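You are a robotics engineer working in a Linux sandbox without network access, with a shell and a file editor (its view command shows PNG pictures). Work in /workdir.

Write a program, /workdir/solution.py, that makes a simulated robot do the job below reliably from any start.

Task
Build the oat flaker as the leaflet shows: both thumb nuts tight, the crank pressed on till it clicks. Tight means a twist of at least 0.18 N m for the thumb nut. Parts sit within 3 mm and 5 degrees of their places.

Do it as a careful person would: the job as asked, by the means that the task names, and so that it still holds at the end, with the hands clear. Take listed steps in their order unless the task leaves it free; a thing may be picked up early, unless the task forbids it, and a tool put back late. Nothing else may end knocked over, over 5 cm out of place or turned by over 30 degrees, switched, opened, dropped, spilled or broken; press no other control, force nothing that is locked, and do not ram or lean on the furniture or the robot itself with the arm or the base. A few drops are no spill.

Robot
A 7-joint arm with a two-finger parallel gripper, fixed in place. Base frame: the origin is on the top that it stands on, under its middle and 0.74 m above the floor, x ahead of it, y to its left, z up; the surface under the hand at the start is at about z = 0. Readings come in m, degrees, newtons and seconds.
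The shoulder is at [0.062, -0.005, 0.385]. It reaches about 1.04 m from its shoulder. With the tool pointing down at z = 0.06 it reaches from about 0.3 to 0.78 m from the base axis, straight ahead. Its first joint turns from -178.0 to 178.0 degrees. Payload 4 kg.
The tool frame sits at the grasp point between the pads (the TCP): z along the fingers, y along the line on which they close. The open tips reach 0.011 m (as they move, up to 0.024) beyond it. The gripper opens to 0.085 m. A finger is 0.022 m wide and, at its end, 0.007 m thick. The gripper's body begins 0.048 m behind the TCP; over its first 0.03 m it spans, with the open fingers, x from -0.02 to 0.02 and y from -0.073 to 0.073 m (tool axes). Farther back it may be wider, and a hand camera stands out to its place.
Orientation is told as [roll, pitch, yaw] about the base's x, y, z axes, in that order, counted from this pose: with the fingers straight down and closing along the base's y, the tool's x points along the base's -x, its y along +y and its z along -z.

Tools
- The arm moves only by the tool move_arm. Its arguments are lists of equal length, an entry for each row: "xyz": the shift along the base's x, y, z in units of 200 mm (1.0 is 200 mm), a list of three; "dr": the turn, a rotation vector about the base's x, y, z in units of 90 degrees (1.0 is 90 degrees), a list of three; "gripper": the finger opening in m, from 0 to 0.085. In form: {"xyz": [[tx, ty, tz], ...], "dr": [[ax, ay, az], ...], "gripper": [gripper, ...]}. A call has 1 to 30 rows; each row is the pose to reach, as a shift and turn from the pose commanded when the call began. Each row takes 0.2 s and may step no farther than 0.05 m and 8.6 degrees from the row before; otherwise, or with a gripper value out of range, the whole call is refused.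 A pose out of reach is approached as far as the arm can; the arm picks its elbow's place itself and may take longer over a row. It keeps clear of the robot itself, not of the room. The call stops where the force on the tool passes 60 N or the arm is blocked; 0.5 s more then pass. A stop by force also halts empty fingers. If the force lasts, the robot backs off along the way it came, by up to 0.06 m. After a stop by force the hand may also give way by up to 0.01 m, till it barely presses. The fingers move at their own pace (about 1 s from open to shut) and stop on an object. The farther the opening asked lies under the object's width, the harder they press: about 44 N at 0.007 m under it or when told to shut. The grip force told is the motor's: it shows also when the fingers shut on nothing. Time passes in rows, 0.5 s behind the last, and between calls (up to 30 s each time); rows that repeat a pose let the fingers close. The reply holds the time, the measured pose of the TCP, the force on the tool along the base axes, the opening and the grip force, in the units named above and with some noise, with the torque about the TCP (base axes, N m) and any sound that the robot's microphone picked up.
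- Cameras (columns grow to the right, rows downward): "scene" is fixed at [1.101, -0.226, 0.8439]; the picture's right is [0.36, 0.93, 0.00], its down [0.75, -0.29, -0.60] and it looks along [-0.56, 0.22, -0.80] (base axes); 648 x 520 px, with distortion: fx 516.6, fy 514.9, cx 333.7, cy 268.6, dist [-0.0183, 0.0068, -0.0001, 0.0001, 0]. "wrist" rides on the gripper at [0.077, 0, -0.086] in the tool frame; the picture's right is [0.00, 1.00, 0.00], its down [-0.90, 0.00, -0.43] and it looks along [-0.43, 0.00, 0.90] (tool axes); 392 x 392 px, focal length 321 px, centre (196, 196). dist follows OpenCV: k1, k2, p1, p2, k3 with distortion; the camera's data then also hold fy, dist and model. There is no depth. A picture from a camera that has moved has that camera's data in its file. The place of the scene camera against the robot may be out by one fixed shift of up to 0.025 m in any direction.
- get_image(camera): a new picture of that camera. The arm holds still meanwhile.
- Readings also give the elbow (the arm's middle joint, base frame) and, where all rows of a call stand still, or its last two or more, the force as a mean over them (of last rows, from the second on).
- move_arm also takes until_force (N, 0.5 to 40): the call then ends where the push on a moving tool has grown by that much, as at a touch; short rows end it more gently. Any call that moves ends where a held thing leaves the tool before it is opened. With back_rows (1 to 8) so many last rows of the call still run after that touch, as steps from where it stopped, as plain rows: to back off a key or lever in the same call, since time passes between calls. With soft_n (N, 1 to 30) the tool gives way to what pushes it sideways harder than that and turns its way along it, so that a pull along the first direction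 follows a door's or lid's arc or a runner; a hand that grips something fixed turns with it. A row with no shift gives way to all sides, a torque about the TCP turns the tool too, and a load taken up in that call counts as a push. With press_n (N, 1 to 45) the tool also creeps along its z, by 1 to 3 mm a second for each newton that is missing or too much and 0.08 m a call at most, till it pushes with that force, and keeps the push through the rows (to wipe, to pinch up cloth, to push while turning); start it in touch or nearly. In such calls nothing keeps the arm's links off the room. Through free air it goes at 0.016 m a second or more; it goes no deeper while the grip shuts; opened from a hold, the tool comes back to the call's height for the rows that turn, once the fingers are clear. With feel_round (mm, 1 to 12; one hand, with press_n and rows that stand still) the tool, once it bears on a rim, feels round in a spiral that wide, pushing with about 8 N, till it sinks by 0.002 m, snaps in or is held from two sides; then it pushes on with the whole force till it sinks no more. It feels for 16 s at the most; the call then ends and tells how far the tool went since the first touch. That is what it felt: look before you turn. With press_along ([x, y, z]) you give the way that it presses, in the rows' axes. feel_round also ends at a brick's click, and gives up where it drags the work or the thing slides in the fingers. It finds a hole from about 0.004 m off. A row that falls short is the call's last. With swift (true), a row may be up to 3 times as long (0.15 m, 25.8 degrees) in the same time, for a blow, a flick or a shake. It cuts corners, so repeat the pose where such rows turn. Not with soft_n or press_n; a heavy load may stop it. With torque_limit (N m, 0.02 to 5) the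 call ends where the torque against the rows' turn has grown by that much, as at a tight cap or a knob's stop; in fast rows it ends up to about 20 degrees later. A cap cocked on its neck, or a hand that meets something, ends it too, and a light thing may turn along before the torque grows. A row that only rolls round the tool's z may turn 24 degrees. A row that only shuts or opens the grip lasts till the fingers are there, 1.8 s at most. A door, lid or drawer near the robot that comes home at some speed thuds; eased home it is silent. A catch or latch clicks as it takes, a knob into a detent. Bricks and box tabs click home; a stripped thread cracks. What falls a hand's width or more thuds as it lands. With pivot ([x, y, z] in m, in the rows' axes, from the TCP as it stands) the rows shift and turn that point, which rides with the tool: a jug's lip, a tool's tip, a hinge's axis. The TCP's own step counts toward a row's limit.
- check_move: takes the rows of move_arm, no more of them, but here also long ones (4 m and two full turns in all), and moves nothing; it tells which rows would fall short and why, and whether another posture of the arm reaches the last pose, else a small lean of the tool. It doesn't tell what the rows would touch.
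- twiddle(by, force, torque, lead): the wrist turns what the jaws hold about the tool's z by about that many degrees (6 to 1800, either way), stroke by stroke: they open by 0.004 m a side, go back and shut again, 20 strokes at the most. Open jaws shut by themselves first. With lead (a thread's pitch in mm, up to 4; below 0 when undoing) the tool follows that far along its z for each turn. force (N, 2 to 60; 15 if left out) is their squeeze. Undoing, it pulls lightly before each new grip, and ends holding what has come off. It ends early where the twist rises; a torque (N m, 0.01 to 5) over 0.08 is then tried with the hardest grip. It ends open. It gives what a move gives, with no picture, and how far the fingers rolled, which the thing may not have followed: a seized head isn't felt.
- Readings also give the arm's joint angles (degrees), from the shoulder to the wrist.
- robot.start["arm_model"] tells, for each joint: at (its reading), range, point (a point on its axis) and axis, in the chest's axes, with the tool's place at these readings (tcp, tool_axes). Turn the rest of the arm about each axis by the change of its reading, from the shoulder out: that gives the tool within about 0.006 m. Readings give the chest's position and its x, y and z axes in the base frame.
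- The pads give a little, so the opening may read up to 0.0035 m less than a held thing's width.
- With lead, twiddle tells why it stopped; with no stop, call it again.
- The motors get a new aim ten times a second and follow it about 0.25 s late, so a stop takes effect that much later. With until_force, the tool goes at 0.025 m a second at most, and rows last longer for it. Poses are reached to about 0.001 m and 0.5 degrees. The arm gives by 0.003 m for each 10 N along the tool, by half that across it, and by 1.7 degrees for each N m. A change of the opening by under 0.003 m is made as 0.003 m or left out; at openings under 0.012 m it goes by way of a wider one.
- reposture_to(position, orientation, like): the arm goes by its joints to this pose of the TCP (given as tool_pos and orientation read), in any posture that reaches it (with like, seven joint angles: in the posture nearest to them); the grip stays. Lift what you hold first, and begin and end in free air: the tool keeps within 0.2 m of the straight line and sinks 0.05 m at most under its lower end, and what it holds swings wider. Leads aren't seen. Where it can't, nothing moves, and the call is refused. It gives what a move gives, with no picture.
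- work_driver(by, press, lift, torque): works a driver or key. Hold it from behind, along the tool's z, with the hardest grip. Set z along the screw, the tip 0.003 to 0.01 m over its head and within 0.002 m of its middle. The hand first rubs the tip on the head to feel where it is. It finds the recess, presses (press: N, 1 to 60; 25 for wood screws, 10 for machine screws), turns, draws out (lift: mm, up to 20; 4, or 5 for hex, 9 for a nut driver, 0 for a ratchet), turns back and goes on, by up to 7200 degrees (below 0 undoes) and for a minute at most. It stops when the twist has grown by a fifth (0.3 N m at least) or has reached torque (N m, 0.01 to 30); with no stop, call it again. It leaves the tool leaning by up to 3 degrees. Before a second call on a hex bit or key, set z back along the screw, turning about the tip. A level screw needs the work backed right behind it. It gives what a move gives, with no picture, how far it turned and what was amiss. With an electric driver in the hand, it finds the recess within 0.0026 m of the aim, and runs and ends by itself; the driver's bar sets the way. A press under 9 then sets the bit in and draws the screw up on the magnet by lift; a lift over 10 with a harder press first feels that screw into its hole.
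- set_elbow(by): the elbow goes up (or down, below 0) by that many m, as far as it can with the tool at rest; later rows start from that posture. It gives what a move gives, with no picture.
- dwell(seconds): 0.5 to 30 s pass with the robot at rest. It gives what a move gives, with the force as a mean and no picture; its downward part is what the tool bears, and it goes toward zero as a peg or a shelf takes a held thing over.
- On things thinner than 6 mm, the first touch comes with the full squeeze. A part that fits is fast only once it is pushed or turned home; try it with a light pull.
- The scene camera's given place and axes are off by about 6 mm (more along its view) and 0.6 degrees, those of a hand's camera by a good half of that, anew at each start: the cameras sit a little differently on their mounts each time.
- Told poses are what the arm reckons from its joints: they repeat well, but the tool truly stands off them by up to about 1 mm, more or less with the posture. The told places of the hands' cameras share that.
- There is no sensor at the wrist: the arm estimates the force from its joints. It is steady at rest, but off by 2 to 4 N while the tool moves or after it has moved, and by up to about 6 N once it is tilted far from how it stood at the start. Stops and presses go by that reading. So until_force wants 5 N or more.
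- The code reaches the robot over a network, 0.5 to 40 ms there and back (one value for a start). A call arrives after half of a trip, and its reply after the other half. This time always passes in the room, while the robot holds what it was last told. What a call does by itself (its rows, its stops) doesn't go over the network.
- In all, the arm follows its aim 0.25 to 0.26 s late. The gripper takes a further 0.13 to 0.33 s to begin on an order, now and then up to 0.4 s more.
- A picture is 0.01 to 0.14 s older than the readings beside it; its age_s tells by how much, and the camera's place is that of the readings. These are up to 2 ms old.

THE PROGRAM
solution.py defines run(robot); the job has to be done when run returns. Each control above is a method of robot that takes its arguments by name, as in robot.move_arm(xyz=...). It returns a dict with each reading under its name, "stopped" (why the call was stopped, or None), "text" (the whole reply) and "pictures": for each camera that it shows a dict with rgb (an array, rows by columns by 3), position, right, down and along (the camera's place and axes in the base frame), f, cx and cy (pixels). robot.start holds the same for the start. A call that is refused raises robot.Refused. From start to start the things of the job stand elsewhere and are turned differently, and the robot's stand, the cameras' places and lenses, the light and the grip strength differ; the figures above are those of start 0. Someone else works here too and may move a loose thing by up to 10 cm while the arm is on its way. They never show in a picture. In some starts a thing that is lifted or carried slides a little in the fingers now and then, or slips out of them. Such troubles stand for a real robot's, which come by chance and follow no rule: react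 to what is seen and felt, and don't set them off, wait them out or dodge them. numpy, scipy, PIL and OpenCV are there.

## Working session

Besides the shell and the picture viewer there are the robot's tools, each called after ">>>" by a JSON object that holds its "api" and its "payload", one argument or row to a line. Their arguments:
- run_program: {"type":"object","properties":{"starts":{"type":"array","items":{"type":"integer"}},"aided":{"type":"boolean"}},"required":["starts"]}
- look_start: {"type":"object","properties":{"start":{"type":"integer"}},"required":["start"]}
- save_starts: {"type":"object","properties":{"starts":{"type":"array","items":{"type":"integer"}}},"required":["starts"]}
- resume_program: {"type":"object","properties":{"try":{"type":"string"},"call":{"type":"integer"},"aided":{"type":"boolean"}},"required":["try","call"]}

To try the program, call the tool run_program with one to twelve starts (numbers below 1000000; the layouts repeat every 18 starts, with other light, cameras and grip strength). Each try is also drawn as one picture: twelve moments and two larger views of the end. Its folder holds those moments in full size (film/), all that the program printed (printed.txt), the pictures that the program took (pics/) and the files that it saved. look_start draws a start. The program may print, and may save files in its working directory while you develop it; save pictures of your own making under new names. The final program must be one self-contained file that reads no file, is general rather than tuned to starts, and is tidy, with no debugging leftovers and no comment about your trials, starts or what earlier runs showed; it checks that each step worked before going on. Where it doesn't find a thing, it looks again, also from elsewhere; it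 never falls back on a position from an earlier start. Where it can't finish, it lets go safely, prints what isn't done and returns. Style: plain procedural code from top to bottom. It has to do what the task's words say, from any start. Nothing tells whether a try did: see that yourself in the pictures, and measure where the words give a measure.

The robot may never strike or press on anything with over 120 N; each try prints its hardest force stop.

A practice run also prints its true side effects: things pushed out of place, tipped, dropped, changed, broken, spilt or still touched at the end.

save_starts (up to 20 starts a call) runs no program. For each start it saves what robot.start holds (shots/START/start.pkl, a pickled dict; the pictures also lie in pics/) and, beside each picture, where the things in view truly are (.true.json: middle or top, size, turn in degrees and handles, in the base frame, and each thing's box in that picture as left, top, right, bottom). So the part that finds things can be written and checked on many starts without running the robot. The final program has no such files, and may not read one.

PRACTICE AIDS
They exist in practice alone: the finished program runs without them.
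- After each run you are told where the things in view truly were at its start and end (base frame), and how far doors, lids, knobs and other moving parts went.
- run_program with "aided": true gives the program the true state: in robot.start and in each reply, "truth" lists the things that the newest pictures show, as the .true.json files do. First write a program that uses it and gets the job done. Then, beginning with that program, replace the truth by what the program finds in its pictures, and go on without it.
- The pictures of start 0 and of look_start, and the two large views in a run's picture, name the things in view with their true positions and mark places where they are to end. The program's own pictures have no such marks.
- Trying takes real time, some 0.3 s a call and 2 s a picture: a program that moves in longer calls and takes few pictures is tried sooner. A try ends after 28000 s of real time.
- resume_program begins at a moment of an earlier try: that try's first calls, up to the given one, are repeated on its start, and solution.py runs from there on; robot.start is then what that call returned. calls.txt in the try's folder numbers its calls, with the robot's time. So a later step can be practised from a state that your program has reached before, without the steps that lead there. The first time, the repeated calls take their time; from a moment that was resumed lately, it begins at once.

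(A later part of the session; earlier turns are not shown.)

```bash
cd /workdir && cat src/50_fit.py src/60_search.py
```

```text
# ---------------------------------------------------------------- fitting outlines

def covered(view, points, skip=()):
    """Which points are out of sight behind the known things, the fingers or what they hold."""
    eye = eye_of(view)[:3, 3]
    result = hidden(points, eye, skip)
    for shape, T in ((hand_shape(view["opening"])["model"], view["tool"]),) + view["holding"]:
        if id(shape) not in skip:
            result |= blocked(shape, apply(inverse(T), points), apply(inverse(T), eye), 1.2 * MM)
    return result


def outline(shape, T, view, skip):
    """The indices of a model's edge samples that a view shows, and which lie on its contour."""
    eye = apply(inverse(T), eye_of(view)[:3, 3])
    first, second = [((eye - shape["point"]) * shape[side]).sum(1) > 0 for side in ("first", "second")]
    index = np.flatnonzero(np.where(shape["crease"], first | second, first != second))
    index = index[in_picture(view, pixels(view, apply(T, shape["point"][index])), 5)]
    index = index[~blocked(shape, shape["point"][index], eye, -0.3 * MM)]
    index = index[~covered(view, apply(T, shape["point"][index]), skip)]
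    return index, ((first != second) | shape["rim"])[index]


def edge_offsets(shape, T, view, seen, reach):
    """How far (pixels) the picture's edges lie off a model's, with weights and derivatives.

    The derivatives are by the thing's pose and by the camera's mount."""
    index, contour = seen
    eye = eye_of(view)
    points = apply(inverse(eye) @ T, shape["point"][index])
    uv = project(view, points)
    if reach > 2:
        reach = round(reach * np.clip(0.33 / points[:, 2].mean(), 1, 2))
    along = project(view, apply(inverse(eye) @ T, shape["point"][index] + MM * shape["tangent"][index])) - uv
    length = np.linalg.norm(along, axis=1) * points[:, 2] / (view["f"] * MM)
    along = unit(along)
    across = np.c_[-along[:, 1], along[:, 0]]
    outward = shape["point"][index] + MM * (shape["first"][index] + shape["second"][index])
    across[((project(view, apply(inverse(eye) @ T, outward)) - uv) * across).sum(1) < 0] *= -1
    steps = np.arange(-2 * reach - 1, 2 * reach + 1.1, 0.5)
    rows = uv[:, None] + steps[:, None] * across[:, None]
    profile = sum(sample(view["tone"], rows + k * along[:, None], cv2.INTER_CUBIC) for k in (-1, 0, 1)) / 3
    slope = np.linalg.norm(profile[:, 2:] - profile[:, :-2], axis=2)
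    left, middle, right = slope[:, :-2], slope[:, 1:-1], slope[:, 2:]
    peaks = (middle > left) * (middle >= right) * middle * np.exp(-0.5 * (steps[2:-2] / reach) ** 2)
    suits = np.ones_like(peaks)
    if reach > 1.5:
        rows = np.clip(rows[:, 2:-2], 3, view["size"] - 4) + shape["colour"][index, None, None] * (0, view["size"][1])
        inner, outer = [sample(view["colours"], rows + side * across[:, None]) for side in (-2.5, 2.5)]
        suits = 0.1 + np.clip(inner - outer, 0, 0.9) * (contour & ~shape["rim"][index])[:, None]
    best = np.arange(len(index)), (peaks * suits).argmax(1)
    bend = np.minimum(left[best] - 2 * middle[best] + right[best], -1e-6)
    offset = steps[2:-2][best[1]] + np.clip(0.25 * (left[best] - right[best]) / bend, -0.5, 0.5)
    worth = np.where(contour, 1, 0.3) * np.minimum(length, 1)
    strength = (peaks[best] > 0) * middle[best] ** 2 / (middle[best] ** 2 + 10 ** 2)
    weight = worth * strength * suits[best] / (1 + (offset / (0.6 * reach)) ** 2) ** 2
    local = np.c_[across, -(across * points[:, :2]).sum(1) / points[:, 2]] * view["f"] / points[:, 2:]
    world = local @ eye[:3, :3].T
    return {"offset": offset, "weight": weight, "total": worth.sum(),
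            "met": worth @ (ramp(np.abs(offset), 1.5, 0.6) * ramp(middle[best], 2, 7) * (peaks[best] > 0)),
            "by pose": np.c_[np.cross(shape["point"][index] @ T[:3, :3].T, world), world],
            "by mount": -np.c_[np.cross(points, local), local]}


def trust(turns, shifts, axes=np.eye(3)):
    """The weight of a guess that is good to so many degrees about, and mm along, the given axes."""
    spread = np.r_[np.radians(np.broadcast_to(turns, 3)), np.broadcast_to(shifts, 3) * MM]
    both = np.kron(np.eye(2), axes)
    return both @ np.diag(spread ** -2.0) @ both.T


def adjust(things, views, reaches, calibrate=False):
    """Moves things (kind, T, prior, skip), and the camera's mount if asked, until the edges agree.

    Each view may stand a little off its told place. Notes the share of each contour that was met."""
    slack = np.zeros((len(views), 3))
    guesses = [thing["T"] for thing in things]
    first = 6 + slack.size
    for count, reach in enumerate(reaches):
        H = np.diag(np.r_[np.zeros(6), np.full(slack.size, (0.6 * MM) ** -2), np.zeros(6 * len(things))])
        H[:6, :6] = trust(1, 5) if calibrate else trust(1e-5, 1e-5)
        b = -H.diagonal() * np.r_[np.zeros(6), slack.ravel(), np.zeros(6 * len(things))]
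        for k, thing in enumerate(things):
            shape, own = MODELS[thing["kind"]], slice(first + 6 * k, first + 6 * k + 6)
            H[own, own], b[own] = thing["prior"], thing["prior"] @ difference(guesses[k], thing["T"])
            if count % 3 == 0:
                thing["seen"] = [outline(shape, thing["T"], view, thing["skip"]) for view in views]
            met = total = 0
            for j, (view, seen) in enumerate(zip(views, thing["seen"])):
                if len(seen[0]):
                    e = edge_offsets(shape, shifted(thing["T"], slack[j]), view, seen, reach)
                    J = np.c_[e["by mount"], e["by pose"][:, 3:], e["by pose"]]
                    columns = np.r_[0:6, 6 + 3 * j:9 + 3 * j, own]
                    H[np.ix_(columns, columns)] += (J.T * e["weight"]) @ J
                    b[columns] += (J.T * e["weight"]) @ e["offset"]
                    met, total = met + e["met"], total + e["total"]
            thing["met"] = met / (total + 3)
        step = np.linalg.solve(H, b)
        slack += step[6:first].reshape(-1, 3)
        if calibrate:
            STATE["mount"] = STATE["mount"] @ nudged(pose(), step[:6])
        for thing, own in zip(things, step[first:].reshape(-1, 6)):
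            thing["T"] = nudged(thing["T"], own)


def colouring(kind, T, views, skip):
    """How far the faces of a model that the views show have its main colour, from 0 to 1."""
    shape = MODELS[kind]
    main = shape["patches"][2] == COLOURS.index(MAIN_COLOUR.get(kind, "board" if kind == "board" else "white"))
    points, areas, colours = [rows[main] for rows in shape["patches"]]
    good = total = 0
    for view in views:
        eye = apply(inverse(T), eye_of(view)[:3, 3])
        uv = pixels(view, apply(T, points))
        size = (unit(eye - points) * unit(areas)).sum(1).clip(0) * in_picture(view, uv)
        size *= ~blocked(shape, points, eye, -0.3 * MM) & ~covered(view, apply(T, points), skip)
        good += size @ sample(view["colours"], (uv + colours[:, None] * (0, view["size"][1]))[None])[0]
        total += size.sum()
    return good / (total + 1)


def fit(kind, T, views, skip=(), prior=trust(10, 10), reaches=(6, 4, 3, 2, 2, 1.5, 1.5, 1, 1)):
    """Fits a model to the views: its pose, and how well edges and colours agree, from 0 to 1."""
    thing = {"kind": kind, "T": T, "prior": prior, "skip": skip}
    adjust([thing], views, reaches)
    return thing["T"], thing["met"] * min(1, 0.2 + 2 * colouring(kind, thing["T"], views, skip))


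def calibrate(views, names):
    """Finds how the camera truly sits on the hand, together with the poses of the named things."""
    things = [dict(WORLD[name], prior=LEVEL if name == "board" else trust(5, 8), skip=(name,)) for name in names]
    adjust(things, views, (8, 6, 5, 4, 3, 2, 2, 1.5, 1.5, 1.5, 1, 1, 1), calibrate=True)
    for name, thing in zip(names, things):
        WORLD[name]["T"] = thing["T"]


# ---------------------------------------------------------------- finding things

# The directions of a part that may point down when it lies at rest; the usual one comes first.
UNDERSIDES = {"frame": [-Z], "scoop": [-Z, X, -X, Z], "bearing": [-Z, X, Z, Y], "keeper": [-Z, X, Y],
              "idle roller": [-Z], "drive roller": [-Z], "bridge": [-Z], "nut": [-Z, X, Z],
              "hopper": [-Z, unit([1, 0, -0.45]), Z], "lid": [-Z, unit([0.7, 0, 0.7])], "crank": [-Y, Y]}
MAIN_COLOUR = {"frame": "wood", "hopper": "green", "scoop": "green", "crank": "red", "drive roller": "brass",
               "bridge": "wood", "lid": "wood", "nut": "brass", "keeper": "black", "bearing": "white",
               "idle roller": "steel"}
RANDOM = np.random.default_rng(0)


def evidence(view, colour, skip):
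    """The colour maps from -1 (against) to 1 (for), and 0 where something else is known to be."""
    free = np.zeros(view["size"][::-1], np.uint8)
    free[2:-2, 2:-2] = 1
    known = [(MODELS[thing["kind"]], thing["T"]) for name, thing in WORLD.items()
             if thing["kind"] in MAIN_COLOUR and name not in skip]
    for shape, T in known + [(hand_shape(view["opening"])["model"], view["tool"]), *view["holding"]]:
        for s in shape["solids"] * (id(shape) not in skip):
            corners = apply(inverse(eye_of(view)) @ T, s["corners"])
            if corners[:, 2].max() > 0.02:
                corners[:, 2] = corners[:, 2].clip(0.02)
                cv2.fillConvexPoly(free, cv2.convexHull(np.round(project(view, corners)).astype(np.int32)), 0)
    maps = view["colours"].reshape(len(COLOURS), *free.shape)
    stands_out = 0.62 * view["on board"] * (1 - maps[COLOURS.index("board")])
    maps = (2 * np.maximum(maps, np.maximum(maps[COLOURS.index(colour)], stands_out)) - 1) * cv2.erode(free, np.ones((3, 3)))
    return cv2.GaussianBlur(maps.reshape(view["colours"].shape), (0, 0), 1)


def silhouette_scores(shape, turns, middles, views, maps):
    """For many poses: how far the evidence is for a model within its silhouette and against it just outside."""
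    points, areas, colours = shape["patches"]
    grow = 1 + 0.008 / np.ptp(shape["corners"], axis=0)
    points = np.float32(np.vstack([points - shape["middle"], (points - shape["middle"]) * grow]))
    areas, colours = np.float32(np.vstack([areas, areas * grow.prod() / grow])), np.tile(colours, 2)
    signs, shares = [np.repeat(pair, len(points) // 2) for pair in ((1.7, -0.7), (0.3, 0.7))]
    scores, totals = np.zeros((2, len(turns)))
    for view, image in zip(views, maps):
        back = inverse(eye_of(view))
        R = np.float32((back[:3, :3] @ turns).transpose(0, 2, 1))
        at = points @ R + np.float32(apply(back, middles))[:, None]
        size = np.maximum(0, -np.einsum("nij,nij->ni", areas @ R, at)) / at[..., 2].clip(0.05)
        uv = np.clip(project(view, at), 0, view["size"] - 1) + colours[:, None] * (0, view["size"][1])
        said = sample(image, uv)
        scores += (size * said) @ signs
        totals += (size * (0.15 + 0.85 * np.abs(said))) @ shares
    return scores / (totals + 1e-9)


def floor_gaps(shape, turns, middles, count=150):
    """For many poses: how far a part is above the board, or above the table where the board isn't."""
    points = np.vstack([p[::1 + len(p) // count] for p in (shape["point"], shape["corners"])]) - shape["middle"]
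    points = apply(inverse(WORLD["board"]["T"]), points @ turns.transpose(0, 2, 1) + middles[:, None])
    inside = 0.02 - np.linalg.norm(np.maximum(np.abs(points[..., :2]) - (0.41, 0.1), 0), axis=-1)
    return (points[..., 2] - BOARD_TOP * ramp(inside, 0, 2 * MM)).min(1)


def settled(shape, T):
    """The pose that a part would sink into from this one, by tilting alone."""
    R, middle, step = T[:3, :3], apply(T, shape["middle"]), 5
    axes = np.array([ORIGIN] + [heading(a) for a in range(0, 360, 15)])
    for _ in range(40):
        turns = Rotation.from_rotvec(axes * step, degrees=True).as_matrix() @ R
        gaps = floor_gaps(shape, turns, np.tile(middle, (len(axes), 1)), 600)
        R, step = turns[gaps.argmax()], step if gaps.max() > gaps[0] + 0.002 * MM else step / 2
        if step < 0.1:
            break
    return pose(middle - gaps.max() * Z - R @ shape["middle"], R)


def search(kind, underside, centre, spread, views, maps, lean, lift, count=200):
    """The pose near a centre whose silhouette suits best, with that side down and leaning about so much.

    The part is kept `lift` above the floor, or at any height if that is None."""
    shape = MODELS[kind]
    level = Rotation.from_matrix(aligning(underside, -Z))
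    turns = Rotation.from_rotvec(np.linspace(0, 360, count)[:, None] * Z, degrees=True) * level
    middles, wobble = np.tile(centre, (count, 1)), np.array([lean, lean, 14.0])
    for step in range(12 if lean else 8):
        changed = ((np.arange(count) >= 10) | (step == 0))[:, None]
        turns = Rotation.from_rotvec(RANDOM.normal(size=(count, 3)) * wobble * changed, degrees=True) * turns
        middles = middles + RANDOM.normal(size=(count, 3)) * spread * changed
        if lift is not None:
            middles[:, 2] += lift - floor_gaps(shape, turns.as_matrix(), middles)
        scores = silhouette_scores(shape, turns.as_matrix(), middles, views, maps)
        best = np.argsort(-scores)[np.arange(count) % 20]
        turns, middles, spread, wobble = turns[best], middles[best], (0.77 if lean else 0.68) * spread, 0.8 * wobble
    R = turns[0].as_matrix()
    return pose(middles[0] - R @ shape["middle"], R), scores[best[0]]


def views_of(point, views):
    """The last few of the views that have the point in them."""
    return [view for view in views if in_picture(view, pixels(view, point), 0)][-5:]


def twins(kind, T):
    """A pose, and those that give nearly the same silhouette."""
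    middle = pose(MODELS[kind]["middle"])
    changes = {"frame": [turn(Z, a) for a in (90, 180, 270)], "drive roller": [turn(Z, 180)], "scoop": [turn(Z, 180)],
               "bearing": [middle @ turn(Y, 180) @ inverse(middle)], "nut": [middle @ turn(Y, 180) @ inverse(middle)]}
    return [T] + [T @ change for change in changes.get(kind, ())]


def judge(name, kind, T, views, maps, prior, bonus):
    """Fits a guess and rates it by its edges and its silhouette; likely ways of lying count more."""
    shape = MODELS[kind]
    T, edges = fit(kind, T, views, (name,), prior)
    turns, middles = T[None, :3, :3], apply(T, shape["middle"])[None]
    quality = (edges + silhouette_scores(shape, turns, middles, views, maps)[0]) / 2
    usual = angle(T[:3, :3] @ UNDERSIDES[kind][0], -Z) < 45 or (kind == "keeper" and T[2, 2] < -0.7)
    sunk = ramp(floor_gaps(shape, turns, middles)[0], -2 * MM, -6 * MM)
    return {"T": T, "quality": quality, "score": quality + bonus + 0.04 * usual - 0.1 * sunk}


NOTHING = {"T": None, "quality": 0, "score": 0}


def recognise(name, kind, centre, views, spread=0.01, anywhere=False):
    """Tries each way that a part may lie near a point, and gives the best."""
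    views = views_of(centre, views)
    if len(views) < 2:
        return NOTHING
    maps = [evidence(view, MAIN_COLOUR[kind], (name,)) for view in views]
    lifts = (8 * MM, 0) if kind == "bridge" else (0,)
    ways = [(side, 0, lift) for side in UNDERSIDES[kind] for lift in lifts]
    from_edge = np.abs(np.abs(apply(inverse(WORLD["board"]["T"]), centre)[:2]) - (0.43, 0.12)).min()
    if anywhere or kind == "frame" or from_edge < MODELS[kind]["radius"] + 2 * spread:
        ways += [(side, 2 if kind == "frame" else 14, None if anywhere else 0) for side in UNDERSIDES[kind]]
    results = [search(kind, side, centre, spread, views, maps, lean, lift) for side, lean, lift in ways]
    enough = max(0.15, max(score for _, score in results) - 0.2)
    judged = []
    if name in WORLD and np.linalg.norm(middle_of(name) - centre) < 0.015:
        T = WORLD[name]["T"]
        upright = np.abs(T[2, :3]).max() > 0.999 or "roller" in kind
        results.append((T, 1))
        ways.append((Z, 0 if upright else 1, 0))
    for (found, score), (side, lean, _) in zip(results, ways):
        for T in twins(kind, found) if score > enough else ():
            if lean or kind == "frame" or np.abs(side).max() < 1:
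                judged.append(judge(name, kind, T, views, maps, trust(8, 6), 0.1 * (kind == "frame")))
            else:
                judged.append(judge(name, kind, T, views, maps, trust((0.2, 0.2, 10), (10, 10, 0.3)), 0.1))
            if lean and kind != "frame":
                T = settled(MODELS[kind], judged[-1]["T"])
                if gap(T, judged[-1]["T"])[1] < 50:
                    judged.append(judge(name, kind, T, views, maps, trust((0.4, 0.4, 10), (10, 10, 0.4)), 0.08))
    return max(judged + [NOTHING], key=lambda result: result["score"])


def likely_places(name, kind, views, count):
    """Where on and round the board the views agree that a part's colour is."""
    shape, cell = MODELS[kind], 0.004
    us, vs = np.meshgrid(np.arange(-0.62, 0.62, cell), np.arange(-0.3, 0.3, cell))
    grid = apply(WORLD["board"]["T"], np.dstack([us, vs, np.full(us.shape, BOARD_TOP + min(shape["radius"] / 2, 0.05) - 0.006)]))
    votes, voters = np.zeros(us.shape), np.full(us.shape, 0.5)
    for view in views:
        image = np.vsplit(evidence(view, MAIN_COLOUR[kind], (name,)), len(COLOURS))[COLOURS.index(MAIN_COLOUR[kind])]
        vote = sample(image, pixels(view, grid))
        votes, voters = votes + vote.clip(0), voters + np.abs(vote)
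    size = {"frame": 0.035, "hopper": 0.015, "scoop": 0.018, "bridge": 0.015, "lid": 0.015}.get(kind, 0.007) / cell
    share = votes / voters
    peaks = cv2.GaussianBlur(share, (0, 0), size) - 0.8 * cv2.GaussianBlur(share, (0, 0), 2.5 * size)
    for other in ("leaflet", "stand"):
        if other in WORLD:
            peaks[distance(shape_of(other), apply(inverse(WORLD[other]["T"]), grid.reshape(-1, 3))).reshape(us.shape) < 0] = 0
    places = []
    while len(places) < count and peaks.max() > 0.06:
        places.append(grid.reshape(-1, 3)[peaks.argmax()])
        peaks[np.linalg.norm(grid - places[-1], axis=2) < max(0.03, 0.8 * shape["radius"])] = 0
    return places


def find(name, kind, views):
    """Searches the views for a part; notes it if it is there."""
    best = NOTHING
    for place in likely_places(name, kind, views, 6):
        best = max(best, recognise(name, kind, place, views), key=lambda result: result["score"])
        if best["quality"] > 0.78:
            break
    if best["quality"] > 0.45:
        put(name, kind, best["T"])
    return best["quality"]


LEVEL = trust((0.01, 0.01, 5), (50, 50, 0.01))


def find_board(views):
    guesses = [WORLD["board"]["T"] @ pose(X * along) for along in (-0.03, 0, 0.03)]
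    fits = [fit("board", T, views, ("board",), LEVEL, (18, 14, 10, 8, 6, 4, 3, 2, 1.5)) for T in guesses]
    put("board", "board", max(fits, key=lambda found: found[1])[0])
    for view in views:
        sort_colours(view)


def find_leaflet(views):
    """The leaflet stands along one side of the board: the side where green drawings show."""
    sheet = np.mgrid[-0.2:0.2:60j, 0.19:0.3:20j, 0:0:1j].reshape(3, -1).T
    sheet[:, 2] = 2 * (sheet[:, 1] - 0.19)
    sides = [WORLD["board"]["T"] @ turn(Z, a) for a in (0, 180)]
    green = np.zeros(2)
    for (k, side), view in itertools.product(enumerate(sides), views):
        uv = pixels(view, apply(side, sheet))
        shown = in_picture(view, uv) & ~covered(view, apply(side, sheet))
        green[k] += shown @ sample(view["colours"], (uv + (0, COLOURS.index("green") * view["size"][1]))[None])[0]
    fits = [fit("leaflet", sides[green.argmax()] @ pose((along, out, 0)), views, ("leaflet",), LEVEL, (12, 8, 5, 3, 2, 1.5))
            for along in np.arange(-0.12, 0.13, 0.04) for out in (0.165, 0.195, 0.225)]
    put("leaflet", "leaflet", max(fits, key=lambda found: found[1])[0])


PARTS = [("frame", "frame"), ("scoop", "scoop"), ("hopper", "hopper"), ("crank", "crank"),
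         ("drive roller", "drive roller"), ("bridge", "bridge"), ("lid", "lid"), ("nut 1", "nut"), ("nut 2", "nut"),
         ("keeper 1", "keeper"), ("keeper 2", "keeper"), ("bearing 1", "bearing"), ("bearing 2", "bearing"),
         ("idle roller", "idle roller")]
```

```bash
cd /workdir && cat src/70_grips.py; cat t4.py both.sh dev.py dev_collect.py
```

```text
# ---------------------------------------------------------------- grips

def cloud(xs, ys, zs):
    """Points a millimetre apart that fill a line or a rectangle."""
    spans = [np.arange(span[0], span[-1] + 0.01) for span in map(np.atleast_1d, (xs, ys, zs))]
    return np.stack(np.meshgrid(*spans), -1).reshape(-1, 3) * MM


def grips_on(kind, closing, approach, across, contact, spots, depths, pitches, offsets=(0,), cost=0.0):
    """Tool poses, in a part's frame, whose pads cover enough of the contact points (lengths in mm).

    The pads close along one axis; their tips go so deep past a spot, from a direction pitched about that axis."""
    found, shape, tip = [], MODELS[kind], tip_reach(across * MM)
    line_contact = (np.ptp(contact, axis=0) > 0).sum() == 1
    for side, spot, pitch, depth, offset in itertools.product((1, -1), spots, pitches, depths, offsets):
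        z = spin(closing, pitch) @ approach
        R = np.c_[np.cross(side * closing, z), side * closing, z]
        G = pose(np.array(spot) * MM + z * (depth * MM - tip) + R[:, 0] * offset * MM, R)
        on_pad = apply(inverse(G), contact)
        on_pad = on_pad[(np.abs(on_pad[:, 0]) < 10.01 * MM) & (on_pad[:, 2] < tip) & (on_pad[:, 2] > tip - 28 * MM)]
        size = len(on_pad) if line_contact else 0.8 * np.sqrt(len(on_pad))
        if size < 5:
            continue
        centre = on_pad.mean(0)
        if distance(hand_shape((across + 3) * MM)["whole"], apply(inverse(G), shape["skin"])).min() > 0.9 * MM:
            lever = np.linalg.norm(apply(G, centre) - shape["middle"])
            found.append({"G": G, "width": across * MM, "centre": centre,
                          "cost": cost + 10 / min(size, 14) + 25 * lever + 30 * abs(centre[0])})
    return found


def grips_of(kind):
    """All ways to hold a kind of part."""
    if "grips" in MODELS[kind]:
        return MODELS[kind]["grips"]
    around, upper = range(0, 360, 15), range(-60, 61, 15)
    if kind in ("bearing", "keeper"):
        high = 21 if kind == "bearing" else 12
        spots = [(0, y, high / 2) for y in (0, 18, 37)]
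        top = cloud((-7, 7), (-47, 47), high / 2)
        top = top[(np.abs(np.abs(top[:, 1]) - 15.5 * MM) > 4.5 * MM) | (kind == "keeper")]
        found = (grips_on(kind, X, -Z, 16, cloud(0, (-47, 47), (0.5, high)), spots, (high / 2 - 3, 0.5, -2), around)
                 + grips_on(kind, Z, X, high, top, spots, (5, 1, -2), around))
    elif kind == "scoop":
        found = grips_on(kind, X, -Z, 58, cloud(0, (-38, 38), (2, 35)), [(0, 0, 22)], (8,), around)
        for y in (-41.6, 41.6):
            found += grips_on(kind, Y, -Z, 2.4, cloud((-24, 24), y, (16, 35.5)), [(0, y, 30)], (0.5, 8, -2),
                              range(-45, 46, 15), (0, 10, -10))
        for roll in (0, 15, -15, 30, -30):
            found += grips_on(kind, spin(Y, roll) @ X, spin(Y, roll) @ -Z, 15.8, cloud(0, (-59, -53), 20),
                              [(0, -58, 20)], (8,), upper, cost=1)
    elif kind == "bridge":
        found = grips_on(kind, Y, -Z, 48, cloud((-55, 55), 0, (0.5, 7.5)), [(0, 0, 4)], (5, 2, 0), range(-45, 46, 15))
    elif kind == "nut":
        found = grips_on(kind, X, -Z, 25.4, cloud(0, 0, (4.4, 13.5)), [(0, 0, 9)], (5, 2.5, 0.5, -1), range(0, 181, 15),
                         (0, 5, -5))
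    elif kind == "hopper":
        found = grips_on(kind, X, -Z, 58, cloud(0, 0, (43, 65)), [(0, 0, 54)], (8, 2), range(0, 181, 15))
    elif kind == "lid":
        found = (grips_on(kind, X, -Z, 21.6, cloud(0, 0, (19.5, 30.5)), [(0, 0, 25)], (7, 3), range(0, 61, 15), (0, 4, -4))
                 + grips_on(kind, X, -Z, 58.6, cloud(0, 0, (6, 11)), [(0, 0, 8.5)], (4,), range(0, 181, 15), cost=1))
    elif kind == "crank":
        found = []
        for roll in (0, 15, -15, 165, 180, 195):
            found += grips_on(kind, spin(X, roll) @ Z, spin(X, roll) @ Y, 20, cloud((1, 20), 0, 0), [(3, 0, 0), (0, 0, 0)],
                              (6, 3), range(-45, 46, 15), (0, 2, -2))
    else:
        face = cloud(0, (-14, 14), (-14, 14))
        found = (grips_on(kind, X, -Z, 64, face[np.linalg.norm(face, axis=1) < 14 * MM], [(0, 0, 10)], (4.5,), (0,),
                          (0, 3.5, -3.5), cost=0.5)
                 + grips_on(kind, Y, -Z, 30, cloud((-31, 31), 0, 0), [(0, 0, 0)], (7,), range(-45, 46, 15)))
    MODELS[kind]["grips"] = {key: np.array([grip[key] for grip in found]) for key in found[0]}
    return MODELS[kind]["grips"]


def symmetries(kind):
    """The turns that leave a part looking as before."""
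    if kind in ("nut", "hopper", "lid"):
        return [turn(Z, a) for a in range(0, 360, 15)]
    if "roller" in kind:
        return [turn(X, a) @ turn(Z, b) for a in range(0, 360, 5) for b in (0, 180)[:1 + (kind == "idle roller")]]
    same = [turn(Z, a) for a in (0, 180)[:1 + (kind in ("bearing", "keeper", "bridge"))]]
    if kind in ("keeper", "bridge"):
        same += [pose(2 * MODELS[kind]["middle"]) @ turn(Y, 180) @ T for T in same]
    return same


def hand_clearance(tools, opening, skip=(), extra=(), limit=0.01):
    """The least distance between the hand, at any of the tool poses, and the known and extra things."""
    hand = hand_shape(opening)
    tools = np.reshape(tools, (-1, 4, 4))
    least = clearance(hand["fine"] @ tools[:, :3, :3].transpose(0, 2, 1) + tools[:, None, :3, 3], skip, limit)
    things = [(thing["kind"], thing["T"]) for name, thing in WORLD.items() if name not in skip] + list(extra)
    for (kind, T), tool_pose in itertools.product(things, tools):
        shape, relative = MODELS[kind], inverse(tool_pose) @ T
        if least > 0 and "skin" in shape and distance(hand["whole"], apply(relative, [shape["middle"]]))[0] < shape["radius"]:
            least = min(least, distance(hand["whole"], apply(relative, shape["skin"])).min())
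    return least


# ---------------------------------------------------------------- planning how to get a part to its seat

BACK_OFF = 0.05
FLOOR = ("table", "board")


def stop_at(kind, T, cost=0.0, seat=None, rolls=(0,)):
    """A pose where a part is taken or left, with the tool's pose and a first cost for each grip there.

    A narrow part may be taken with the hand rolled against it: the pads then turn it straight."""
    grips = grips_of(kind)
    tools = (T @ np.array(symmetries(kind)))[:, None] @ grips["G"]
    costs = np.full(tools.shape[:2], cost)
    centres = np.array([pose(centre) for centre in grips["centre"]])
    tools = np.concatenate([tools @ centres @ turn(X, roll) @ np.linalg.inv(centres) for roll in rolls])
    costs = np.concatenate([costs + np.where(grips["width"] < 0.022, abs(roll) / 4, np.inf if roll else 0) for roll in rolls])
    tilt = np.degrees(np.arccos(np.clip(-tools[..., 2, 2], -1, 1)))
    lowest = (tools[..., 2, 3] + tip_reach(grips["width"]) * tools[..., 2, 2] - 0.011 * np.abs(tools[..., 2, 0])
              - (grips["width"] / 2 + 0.007) * np.abs(tools[..., 2, 1]))
    floor = BOARD_TOP if apply(T, MODELS[kind]["corners"])[:, 2].min() > BOARD_TOP - MM else 0
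    costs += (tilt / 40) ** 2 + 1.5 * tools[..., 2, 0].clip(-1, 0) ** 2
    costs[(tilt > 92) | (lowest < floor + MM)] = np.inf
    if seat and kind == "nut":
        costs[:, (grips["G"][:, 2, 2] > -0.999) | (np.abs(grips["centre"][:, 0]) > MM)] = np.inf
    open_ = np.isfinite(costs)
    if open_.any():
        q, ok = postures(tools[open_])
        costs[open_] += np.where(ok, 0.12 * (q[:, 4] ** 2 + q[:, 6] ** 2) + 3 * (0.7 - q[:, 3]).clip(0) ** 2
                                 + 2 * (0.6 - np.abs(q[:, 5])).clip(0), np.inf)
    return {"T": T, "tools": tools, "costs": costs, "openings": {}, "seat": seat}


def way_in(T, seat):
    """The tool poses that lead to a tool pose: along the fingers, or along a seat's path."""
    if seat is None:
        return [shifted(T, -BACK_OFF * T[:3, 2]), T]
    return [shifted(T, shift) for shift in seat["path"]] + [T]


def try_out(name, kind, stop, variant, grip):
    """What the tightness of the room costs for one grip at one stop, and how wide to open there."""
    T, across, seat = stop["tools"][variant, grip], grips_of(kind)["width"][grip], stop["seat"]
    ins, outs = way_in(T, seat), way_in(T, None)
    paths = [np.concatenate([line(a, b, 0.02) for a, b in zip(way, way[1:])]) for way in (ins, outs, [T, shifted(T, 0.04 * Z)])]
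    if not all(line_reachable(path) for path in paths):
        return np.inf, None
    others = [other for other in WORLD if other not in FLOOR]
    if hand_clearance(T, across, others) < 1.2 * MM:
        return np.inf, None
    best = (np.inf, None)
    for play in (3 * MM,) if seat else (7 * MM, 4 * MM):
        opening = min(0.085, max(0.0125, across + 2 * play))
        room = hand_clearance(paths[1], opening, FLOOR + (name,))
        if room < MM or hand_clearance(paths[1], opening, others, [(kind, stop["T"])]) < MM:
            continue
        if seat:
            room = min(room, hand_clearance(paths[0], across, (name,)))
            load = apply(inverse(T) @ stop["T"], MODELS[kind]["skin"])
            if clearance(np.array([apply(at, load) for at in paths[0]]), (name,) + tuple(STATE["seated"])) < 2 * MM:
                continue
        if room >= MM:
            best = min(best, (3.5 * (1 - room / (7 * MM)).clip(0) ** 2 + 0.6 * (play == 4 * MM), opening))
            if room > 6 * MM:
                break
    return best


def cheapest_plan(name, kind, first, between, seats):
    """The first transfer on the cheapest way from a stop to one of the seats, by any of the stops between."""
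    stops = [first] + between + seats
    grip_costs = grips_of(kind)["cost"] + 2.5
    table = np.array([stop["costs"].min(0) for stop in stops])
    for _ in range(1500):
        remaining = np.r_[np.full(1 + len(between), np.inf), np.zeros(len(seats))]
        for _ in range(4):
            onward = table[1:] + remaining[1:, None]
            total = table[:1 + len(between)] + grip_costs + onward.min(0)
            remaining[:1 + len(between)] = total.min(1)
        if not np.isfinite(remaining[0]):
            return None
        steps, here = [], 0
        while here <= len(between) and len(steps) < 8:
            grip = total[here].argmin()
            steps += [(here, grip), (1 + onward[:, grip].argmin(), grip)]
            here = steps[-1][0]
        steps = [(k, stops[k]["costs"][:, grip].argmin(), grip) for k, grip in steps]
        untried = [(k, variant, grip) for k, variant, grip in steps if (variant, grip) not in stops[k]["openings"]]
        if not untried:
            take, leave = [{"tool": stops[k]["tools"][variant, grip], "opening": stops[k]["openings"][variant, grip],
                            "seat": stops[k]["seat"]} for k, variant, grip in steps[:2]]
            return {"take": take, "leave": leave, "cost": remaining[0], "transfers": len(steps) // 2,
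                    "grip": inverse(grips_of(kind)["G"][steps[0][2]]), "width": grips_of(kind)["width"][steps[0][2]]}
        for k, variant, grip in untried:
            cost, stops[k]["openings"][variant, grip] = try_out(name, kind, stops[k], variant, grip)
            stops[k]["costs"][variant, grip] += cost
            table[k, grip] = stops[k]["costs"][:, grip].min()
    return None


def free_spots(name):
    """Places on the board with room round them and within easy reach, the best first."""
    spots = apply(WORLD["board"]["T"], np.mgrid[-0.38:0.38:39j, -0.07:0.07:8j, BOARD_TOP:BOARD_TOP:1j].reshape(3, -1).T)
    room = np.array([clearance(spot + np.outer((0.005, 0.06), Z), FLOOR + (name,), 0.11) for spot in spots])
    merit = np.where(room > min(0.04, MODELS[WORLD[name]["kind"]]["radius"] + 0.012), room, -np.inf)
    merit -= 0.25 * np.abs(np.linalg.norm(spots, axis=1) - 0.52)
    best = []
    while len(best) < 3 and np.isfinite(merit.max()):
        best.append(spots[merit.argmax()])
        merit[np.linalg.norm(spots - best[-1], axis=1) < 0.07] = -np.inf
    return best


def resting_stops(name, kind, spot):
    """The poses in which a part can be left at a spot, to be taken again by another grip."""
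    shape, stops = MODELS[kind], []
    for side in UNDERSIDES[kind]:
        upright_round = kind in ("nut", "hopper", "lid") and abs(side[2]) == 1
        for yaw in range(0, 360, 360 if upright_round else 30) if np.abs(side).max() == 1 else ():
            R = spin(Z, yaw) @ aligning(side, -Z)
            T = pose(spot - R @ shape["middle"], R)
            T = shifted(T, Z * (BOARD_TOP - apply(T, shape["corners"])[:, 2].min()))
            if clearance(apply(T, shape["skin"]), FLOOR + (name,)) > 8 * MM:
                stops.append(stop_at(kind, T))
    return stops


def plan_for(name, seats):
    """How to take a part and where to leave it next: in one of the seats, or on the board in another pose."""
    kind = WORLD[name]["kind"]
    rolls = (0, 8, -8, 15, -15, 22, -22, 30, -30) if kind in ("bearing", "keeper") else (0,)
    first = stop_at(kind, WORLD[name]["T"], rolls=rolls)
    goals = [stop_at(kind, seat["T"], seat["cost"], seat) for seat in seats]
    best = cheapest_plan(name, kind, first, [], goals)
    for spot in free_spots(name) if best is None or best["cost"] > 11 else ():
        plan = cheapest_plan(name, kind, first, resting_stops(name, kind, spot), goals)
        if plan and (best is None or plan["cost"] < best["cost"]):
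            best = plan
        if plan:
            break
    return best


# ---------------------------------------------------------------- the seats (mm, in the frame's axes)

def nominal_seats(kind):
    """Where a kind of part belongs."""
    places = {"scoop": [(0, -6.3, 14)], "bearing": [(-42, 0, 70.2), (42, 0, 70.2)], "idle roller": [(0, 15.5, 86.6)],
              "drive roller": [(0, -15.5, 86.6)], "keeper": [(-42, 0, 91.2), (42, 0, 91.2)], "bridge": [(0, 0, 103.2)],
              "nut": [(-42, 0, 111.2), (42, 0, 111.2)], "hopper": [(0, 0, 104.2)], "lid": [(0, 0, 164.2)],
              "crank": [(63, -15.5, 86.6)]}
    return [pose(np.array(place) * MM) for place in places[kind]]


def seats_for(kind):
    """The free seats of a kind of part: where it is let go, and the shifts that lead there."""
    frame, seats = WORLD["frame"]["T"], []
    for home in nominal_seats(kind):
        if any(gap(home, other)[0] < 5 * MM and WORLD[name]["kind"] == kind for name, other in STATE["seated"].items()):
            continue
        above = 129 - home[2, 3] / MM
        if kind == "scoop":
            ways = [(pose(), [(0, -out, 125), (0, -out, 20), (0, -out, 1.5), (0, 0, 1.5)], cost)
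                    for out, cost in ((60, 0), (40, 1), (20, 2))]
        elif kind == "crank":
            ways = [(pose(7.5 * MM * X) @ turn(X, a), [(25, 0, 0), (12, 0, 0)], 0) for a in range(-120, 121, 30)]
        elif kind == "nut":
            ways = [(pose(12.8 * MM * Z), [(0, 0, 25), (0, 0, 5)], 0)]
        elif kind in ("hopper", "lid"):
            ways = [(pose(), [(0, 0, 40), (0, 0, 12)], 0)]
        elif "roller" in kind:
            ways = [(pose(), [(0, 0, 70), (0, 0, 22)], 0)]
        else:
            ways = [(pose(high * MM * Z), [(0, 0, above + 20 - high), (0, 0, above - high)], 0.15 * high)
                    for high in ((0, 3, 5.5) if kind == "keeper" else (0,))]
        for change, path, cost in ways:
            seats.append({"home": home, "release": home @ change, "T": frame @ home @ change, "cost": cost,
                          "path": np.array(path) * MM @ frame[:3, :3].T})
    return seats
exec(open('dev.py').read())
import sys
ORDER=['scoop','bearing 1','bearing 2','idle roller','drive roller','keeper 1','keeper 2','bridge','nut 1','nut 2','hopper','lid','crank']
if 0 in eval(sys.argv[1]):
  for k in MAIN_COLOUR:
    if k!='frame': t0=time.time(); print(k,len(grips_of(k)['G']),f'{time.time()-t0:.1f}s',end='; ')
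  print()
for i in eval(sys.argv[1]):
    connect(FakeRobot(pickle.load(open(f'shots/{i}/start.pkl','rb')))); m,W=pickle.load(open(f'tmp/w{i}.pkl','rb')); WORLD.update(W); STATE['seated']={'frame':pose()}
    msg=''; t0=time.time()
    for n in ORDER:
        if n not in WORLD: msg+=f' {n}?'; continue
        kind=WORLD[n]['kind']; seats=seats_for(kind); t1=time.time()
        p=plan_for(n,seats)
        if p is None: msg+=f' **{n} NONE r={np.linalg.norm(middle_of(n)):.2f}**'
        else: msg+=f" {n[:3]}{p['cost']:.0f}"+(f"x{p['transfers']}" if p['transfers']>1 else '')+f"[{p['width']*1e3:.0f},{angle(p['take']['tool'][:3,2],-Z):.0f},{angle(p['leave']['tool'][:3,2],-Z):.0f}]"
        if time.time()-t1>8: msg+=f'({time.time()-t1:.0f}s)'
        home=(p['leave']['seat'] if p and p['leave']['seat'] else seats[0])['home']
        STATE['seated'][n]=home; put(n,kind,WORLD['frame']['T']@home)
    print(i,f'{time.time()-t0:.0f}s',msg,flush=True)
(timeout 570 python $1 'range(0,18,2)' > tmp/o1 2>&1 & timeout 570 python $1 'range(1,18,2)' > tmp/o2 2>&1; wait); cat tmp/o1 tmp/o2
import os,glob,pickle,json,time
os.environ['OMP_NUM_THREADS']='1'; os.environ['OPENBLAS_NUM_THREADS']='1'
for _f in sorted(glob.glob('/workdir/src/*.py')): exec(compile(open(_f).read(),_f,'exec'))
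class FakeRobot:
    def __init__(s,start): s.start=start
def truth_of(i):
    t={}
    for j in (i%18,i%18+18):
        for c in ('scene','wrist'):
            for k,x in enumerate(json.load(open(f'/workdir/shots/{j}/pics/000_{c}.true.json'))['things']):
                if not any(y['name']==x['name'] and np.abs(np.array(y['centre'])-x['centre']).max()<0.004 for y in t.values()): t[len(t)]=x
    if i%18==8: t[99]=dict(name='flaker board',centre=[0.468,0.1,0.011],yaw=44,tilt=0)
    return list(t.values())
def data_of(i):
    f={0:'009_start18',12:'009_start30'}.get(i, f'010_start{i}' if i<9 else f'011_start{i}')
    d=pickle.load(open(f'/workdir/runs/{f}/data.pkl','rb'))
    for v in d['survey']+d['frame']+[v for _,vs in d['close'] for v in vs]:
        if v: v['rgb']=v['rgb'].astype(np.float32); v['tone']=16*np.sqrt(v['rgb']+10); v['holding']=()
    connect(FakeRobot(d['start'])); STATE['mount']=STATE['told mount']=d['mount']
    put('board','board',d['board'])
    for v in d['survey']+d['frame']+[v for _,vs in d['close'] for v in vs]: sort_colours(v)
    return d
def tile(ims,n,path):
    ims=[np.clip(i,0,255).astype(np.uint8) for i in ims]
    while len(ims)%n: ims.append(ims[0]*0)
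    cv2.imwrite(path,np.vstack([np.hstack(ims[i:i+n]) for i in range(0,len(ims),n)])[:,:,::-1])

KIND={'flaker frame':'frame','flake scoop':'scoop','bearing bar':'bearing','keeper bar':'keeper','drive roller':'drive roller','idle roller':'idle roller','bridge plate':'bridge','hopper':'hopper','hopper lid':'lid','thumb nut':'nut','crank handle':'crank','flaker board':'board','flaker leaflet':'leaflet'}
def truth_pose(t):
    k=KIND[t['name']]; R=spin(Z,t['yaw'])
    if k=='crank': R=R@spin(Z,-90)@spin(X,90)
    if 'roller' in k: R=R@spin(Z,90)
    if k=='board': return pose((*t['centre'][:2],0),R)
    return pose(np.array(t['centre'])-R@MODELS[k]['middle'],R)
def draw(view,things=None,K=1,skipself=True):
    im=cv2.resize(np.clip(view['rgb'],0,255).astype(np.uint8),None,fx=K,fy=K,interpolation=cv2.INTER_CUBIC)
    for name,th in (things or WORLD).items():
        if th['kind'] in ('table','stand','rest','cradle'): continue
        sh=MODELS[th['kind']]; idx,c=outline(sh,th['T'],view,(name,id(sh)))
        for u in (pixels(view,apply(th['T'],sh['point'][idx]))+0.5)*K-0.5: cv2.circle(im,tuple(int(round(x)) for x in u),0 if K<2 else 1,(255,0,255),-1)
    return im

def classes(v):
    C=np.array([(255,120,0),(255,255,0),(0,200,0),(255,0,0),(200,200,200),(0,80,80),(200,0,200),(20,40,110)],float)
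    return np.einsum('chw,ck->hwk',v['colours'].reshape(8,392,392),C).clip(0,255)


def run(robot):
    import pickle
    connect(robot)
    STATE["told mount"] = STATE["mount"] = inverse(tool()) @ camera_pose(robot.start["pictures"]["wrist"])
    scene = view_of(robot.start["pictures"]["scene"])
    board = board_in_scene(scene)
    put("board", "board", board)
    MODELS["roof"] = model([box((-520, 520), (-420, 420), (0, 275))], spacing=1)
    put("roof", "roof", board)
    out = {"board": board, "survey": [], "close": [], "mount": STATE["mount"], "start": robot.start}
    stops = [apply(board, (u, 0.03 * (-1) ** k, BOARD_TOP)) for k, u in enumerate(np.linspace(-0.42, 0.42, 7))]
    stops.sort(key=lambda p: np.hypot(p[0], p[1]))
    move(shifted(tool(), Z * max(0, 0.34 - tool()[2, 3])))
    for p in stops:
        v = look(p, 0.45, 8, skip=("roof",))
        out["survey"].append(v)
    del WORLD["roof"]
    truth = robot.start["truth"]
    truth = truth["things"] if isinstance(truth, dict) else truth
    fr = [t for t in truth if t["name"] == "flaker frame"][0]
    put("frame", "frame", pose((*fr["centre"][:2], 0.014), spin(Z, fr["yaw"])))
    n = board[:3, 1] * np.sign(-board[:3, 3] @ board[:3, 1])
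    MODELS["wall"] = model([solid(*[[(x, 0, 0), (x, 134, 275), (x, 250, 275), (x, 250, 0)] for x in (-290, 290)])], spacing=1)
    put("wall", "wall", pose(board[:3, 3] + n * 0.15, np.c_[np.cross(n, Z), n, Z]))
    for t in truth:
        if t["name"] == "hopper": put("hopper", "hopper", pose((*t["centre"][:2], 0.014)))
    vs = []
    for slant in (10, 45, 45, 45):
        v = look(middle_of("frame"), 0.24, slant, vs, ("frame",))
        if v: vs.append(v)
    out["frame"] = vs
    for t in truth:
        odd = t["tilt"] > 5 and t["name"] in ("bearing bar", "keeper bar", "thumb nut", "hopper", "hopper lid")
        if odd or t["name"] in ("idle roller", "crank handle"):
            vs = []
            for slant in (20, 40):
                v = look(np.array(t["centre"]), 0.19, slant, vs, ("hopper",))
                if v: vs.append(v)
                else: print("no view", t["name"])
            out["close"].append((t, vs))
    for v in out["survey"] + out["frame"] + [v for _, vs in out["close"] for v in vs]:
        if v: v["rgb"] = v["rgb"].astype(np.float16)
        else: print("missing survey view")
    pickle.dump(out, open("data.pkl", "wb"))
```

```bash
cd /workdir && sed -i 's/3.5 \* (1 - room \/ (7 \* MM)).clip(0) \*\* 2/3.5 * max(0, 1 - room \/ (7 * MM)) ** 2/' src/70_grips.py && grep -n "max(0, 1 - room" src/70_grips.py && time bash both.sh t4.py
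```

```text
164:            best = min(best, (3.5 * max(0, 1 - room / (7 * MM)) ** 2 + 0.6 * (play == 4 * MM), opening))
hopper 52 0.0s; scoop 64 0.2s; crank 548 0.2s; drive roller 20 0.1s; bridge 42 0.0s; lid 78 0.1s; nut 234 0.1s; keeper 828 0.2s; bearing 810 0.2s; idle roller 20 0.0s; 
0 48s  sco16x2[16,30,30] bea17x2[21,45,45](11s) bea5[16,15,15] idl3[30,5,0] **drive roller NONE r=0.39** kee6[16,3,15](17s) kee6[16,1,0] bri4[48,1,0] nut9x2[25,14,15] nut9x2[25,5,30] hop8[58,13,60] lid5[22,15,15] cra7[20,15,15]
2 29s  **scoop NONE r=0.90** bea6[16,15,16] bea5[16,15,16] idl4[30,14,5] dri8[30,15,65] kee6[16,15,16] kee6[16,1,3](9s) bri4[48,1,3] nut8x2[25,11,15] nut8x2[25,17,15] hop4[58,14,16] lid5[22,17,16] cra11x2[20,15,15]
4 34s  sco8[16,15,15] bea6[16,15,15] bea5[16,1,2] idl4[30,15,2] dri13x2[30,13,15] kee6[16,15,15] kee6[16,0,2] bri6[48,14,17] nut4[25,5,2] **nut 2 NONE r=0.42** hop4[58,2,2] lid5[22,26,28] cra11x2[20,15,15]
6 30s  sco9[16,13,15] bea5[16,1,2] bea5[16,0,2] idl4[30,14,2] dri7[30,13,60] kee12[16,20,30](16s) kee7[16,15,15] bri6[48,15,17] nut4[25,4,2] nut12x2[25,30,60] hop4[58,1,2] lid4[22,1,2] cra11x2[20,15,15]
8 33s  sco8[16,15,15] bea5[16,1,0] bea8[16,30,30] idl4[30,15,10] dri7[30,1,60] kee6[16,15,15] kee6[16,2,0](10s) **bridge NONE r=0.30** nut9x2[25,9,15] nut8x2[25,17,15] hop4[58,1,0] lid4[22,29,0] cra11x2[20,15,15]
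10 33s  **scoop NONE r=0.89** bea5[16,16,15] bea8[16,1,0] idl3[30,10,0] dri9[30,17,61] kee7[16,15,15] kee6[16,1,0](10s) bri4[48,1,0] nut4[25,4,0] nut11x2[25,31,60] hop4[58,14,15] lid5[22,15,15] cra7[20,15,45]
12 76s  sco16x2[16,28,30] bea14x2[16,35,15](29s) bea17x2[21,45,45] idl3[30,10,0] dri7[30,9,60] kee6[16,0,0](17s) kee6[16,15,15] bri4[48,1,0] nut4[25,3,0] **nut 2 NONE r=0.40**(10s) hop4[58,15,15] lid4[22,15,15] cra8[20,15,45]
14 37s  sco14x2[58,28,30] bea5[16,0,0] bea6[16,19,15] idl4[30,15,0] dri8[30,16,61] kee6[16,1,0](13s) kee6[16,10,15](9s) bri6[48,15,15] nut4[25,6,0] nut5[25,1,0] hop4[58,1,0] lid4[22,1,0] cra11x2[20,15,15]
16 48s  sco16x2[16,28,30] bea5[16,1,2] bea5[16,0,2] idl3[30,10,5] **drive roller NONE r=0.36** kee7[16,2,2](20s) kee6[16,1,2](10s) bri4[48,1,2] nut9x2[25,12,15] **nut 2 NONE r=0.97** hop4[58,15,16] lid4[22,16,16] cra10x2[20,15,15]
1 39s  sco8[16,15,15] bea5[16,15,0] bea5[16,15,15] idl4[30,15,5] dri6[30,1,60] kee6[16,4,0](14s) kee7[16,1,0](9s) **bridge NONE r=0.29** nut8x2[25,14,15] nut4[25,4,0] hop4[58,1,0] lid4[22,1,0] cra7[20,0,30]
3 40s  sco8[16,14,15] bea17x2[21,30,60](10s) bea5[16,0,0] idl4[30,15,0] **drive roller NONE r=0.77** kee6[16,0,0](13s) kee7[16,15,15] bri6[48,15,15] nut4[25,2,0] nut16x3[25,0,15] hop4[58,0,0] lid5[22,25,30] cra11x2[20,15,15]
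5 36s  sco9[16,19,21] bea6[16,1,15] bea5[16,0,0] idl4[30,14,5] dri12x2[30,2,15] kee6[16,15,0](15s) **keeper 2 NONE r=0.85** bri6[48,15,15] nut9x2[25,17,15] nut16x3[25,10,15] hop4[58,0,0] lid4[22,2,0] cra10x2[20,15,15]
7 33s  sco9[16,19,21] bea5[16,2,0] bea6[16,15,15] idl4[30,14,5] dri7[30,12,60] kee6[16,2,0](13s) kee6[16,2,0] bri6[48,15,15] nut9x2[25,8,15] nut12x2[25,30,60] hop4[58,1,0] lid5[22,28,30] cra11x2[20,15,15]
9 25s  sco9[16,23,21] bea5[16,6,0] bea6[16,15,15] idl4[30,15,5] dri11[30,14,61] kee6[16,5,0](10s) kee7[16,15,15] bri6[48,15,15] nut8x2[25,11,15] nut4[25,8,0] hop4[58,2,0] lid4[22,12,15] cra10x2[20,15,15]
11 24s  sco18x2[16,27,30] bea6[16,15,15] bea6[16,15,15] idl3[30,5,5] dri7[30,14,60] kee6[16,15,15] kee6[16,3,0] bri4[48,0,0] nut8x2[25,11,15] nut16x3[25,21,15] hop4[58,0,0] lid6[22,26,30] cra6[20,15,15]
13 30s  sco16x2[16,30,30] bea5[16,15,15] bea5[16,0,0] idl3[30,5,0] dri8[30,18,61] kee7[16,15,15] **keeper 2 NONE r=0.70**(12s) bri4[48,1,0] nut10x2[25,21,60] nut11x2[25,30,60] hop4[58,15,15] lid4[22,14,15] cra7[20,15,15]
15 27s  sco9[16,15,15] bea5[16,1,0] bea5[16,0,0] idl4[30,16,0] **drive roller NONE r=0.76** kee6[16,15,15] kee7[16,16,15] bri6[48,15,15] nut9x2[25,11,15] nut4[25,4,0] hop4[58,1,0] lid4[22,2,0] cra10x2[20,15,15]
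17 41s  **scoop NONE r=0.90** bea5[16,2,0] bea8[16,15,15] idl3[30,15,0] dri8[30,9,55] kee6[16,16,15](11s) kee6[16,0,0](11s) bri4[48,1,0] nut8x2[25,12,15] nut8x2[25,13,15] hop4[58,14,15] lid6[22,35,30] cra7[20,14,45]
real	6m9.427s
user	11m0.477s
sys	0m0.548s
```

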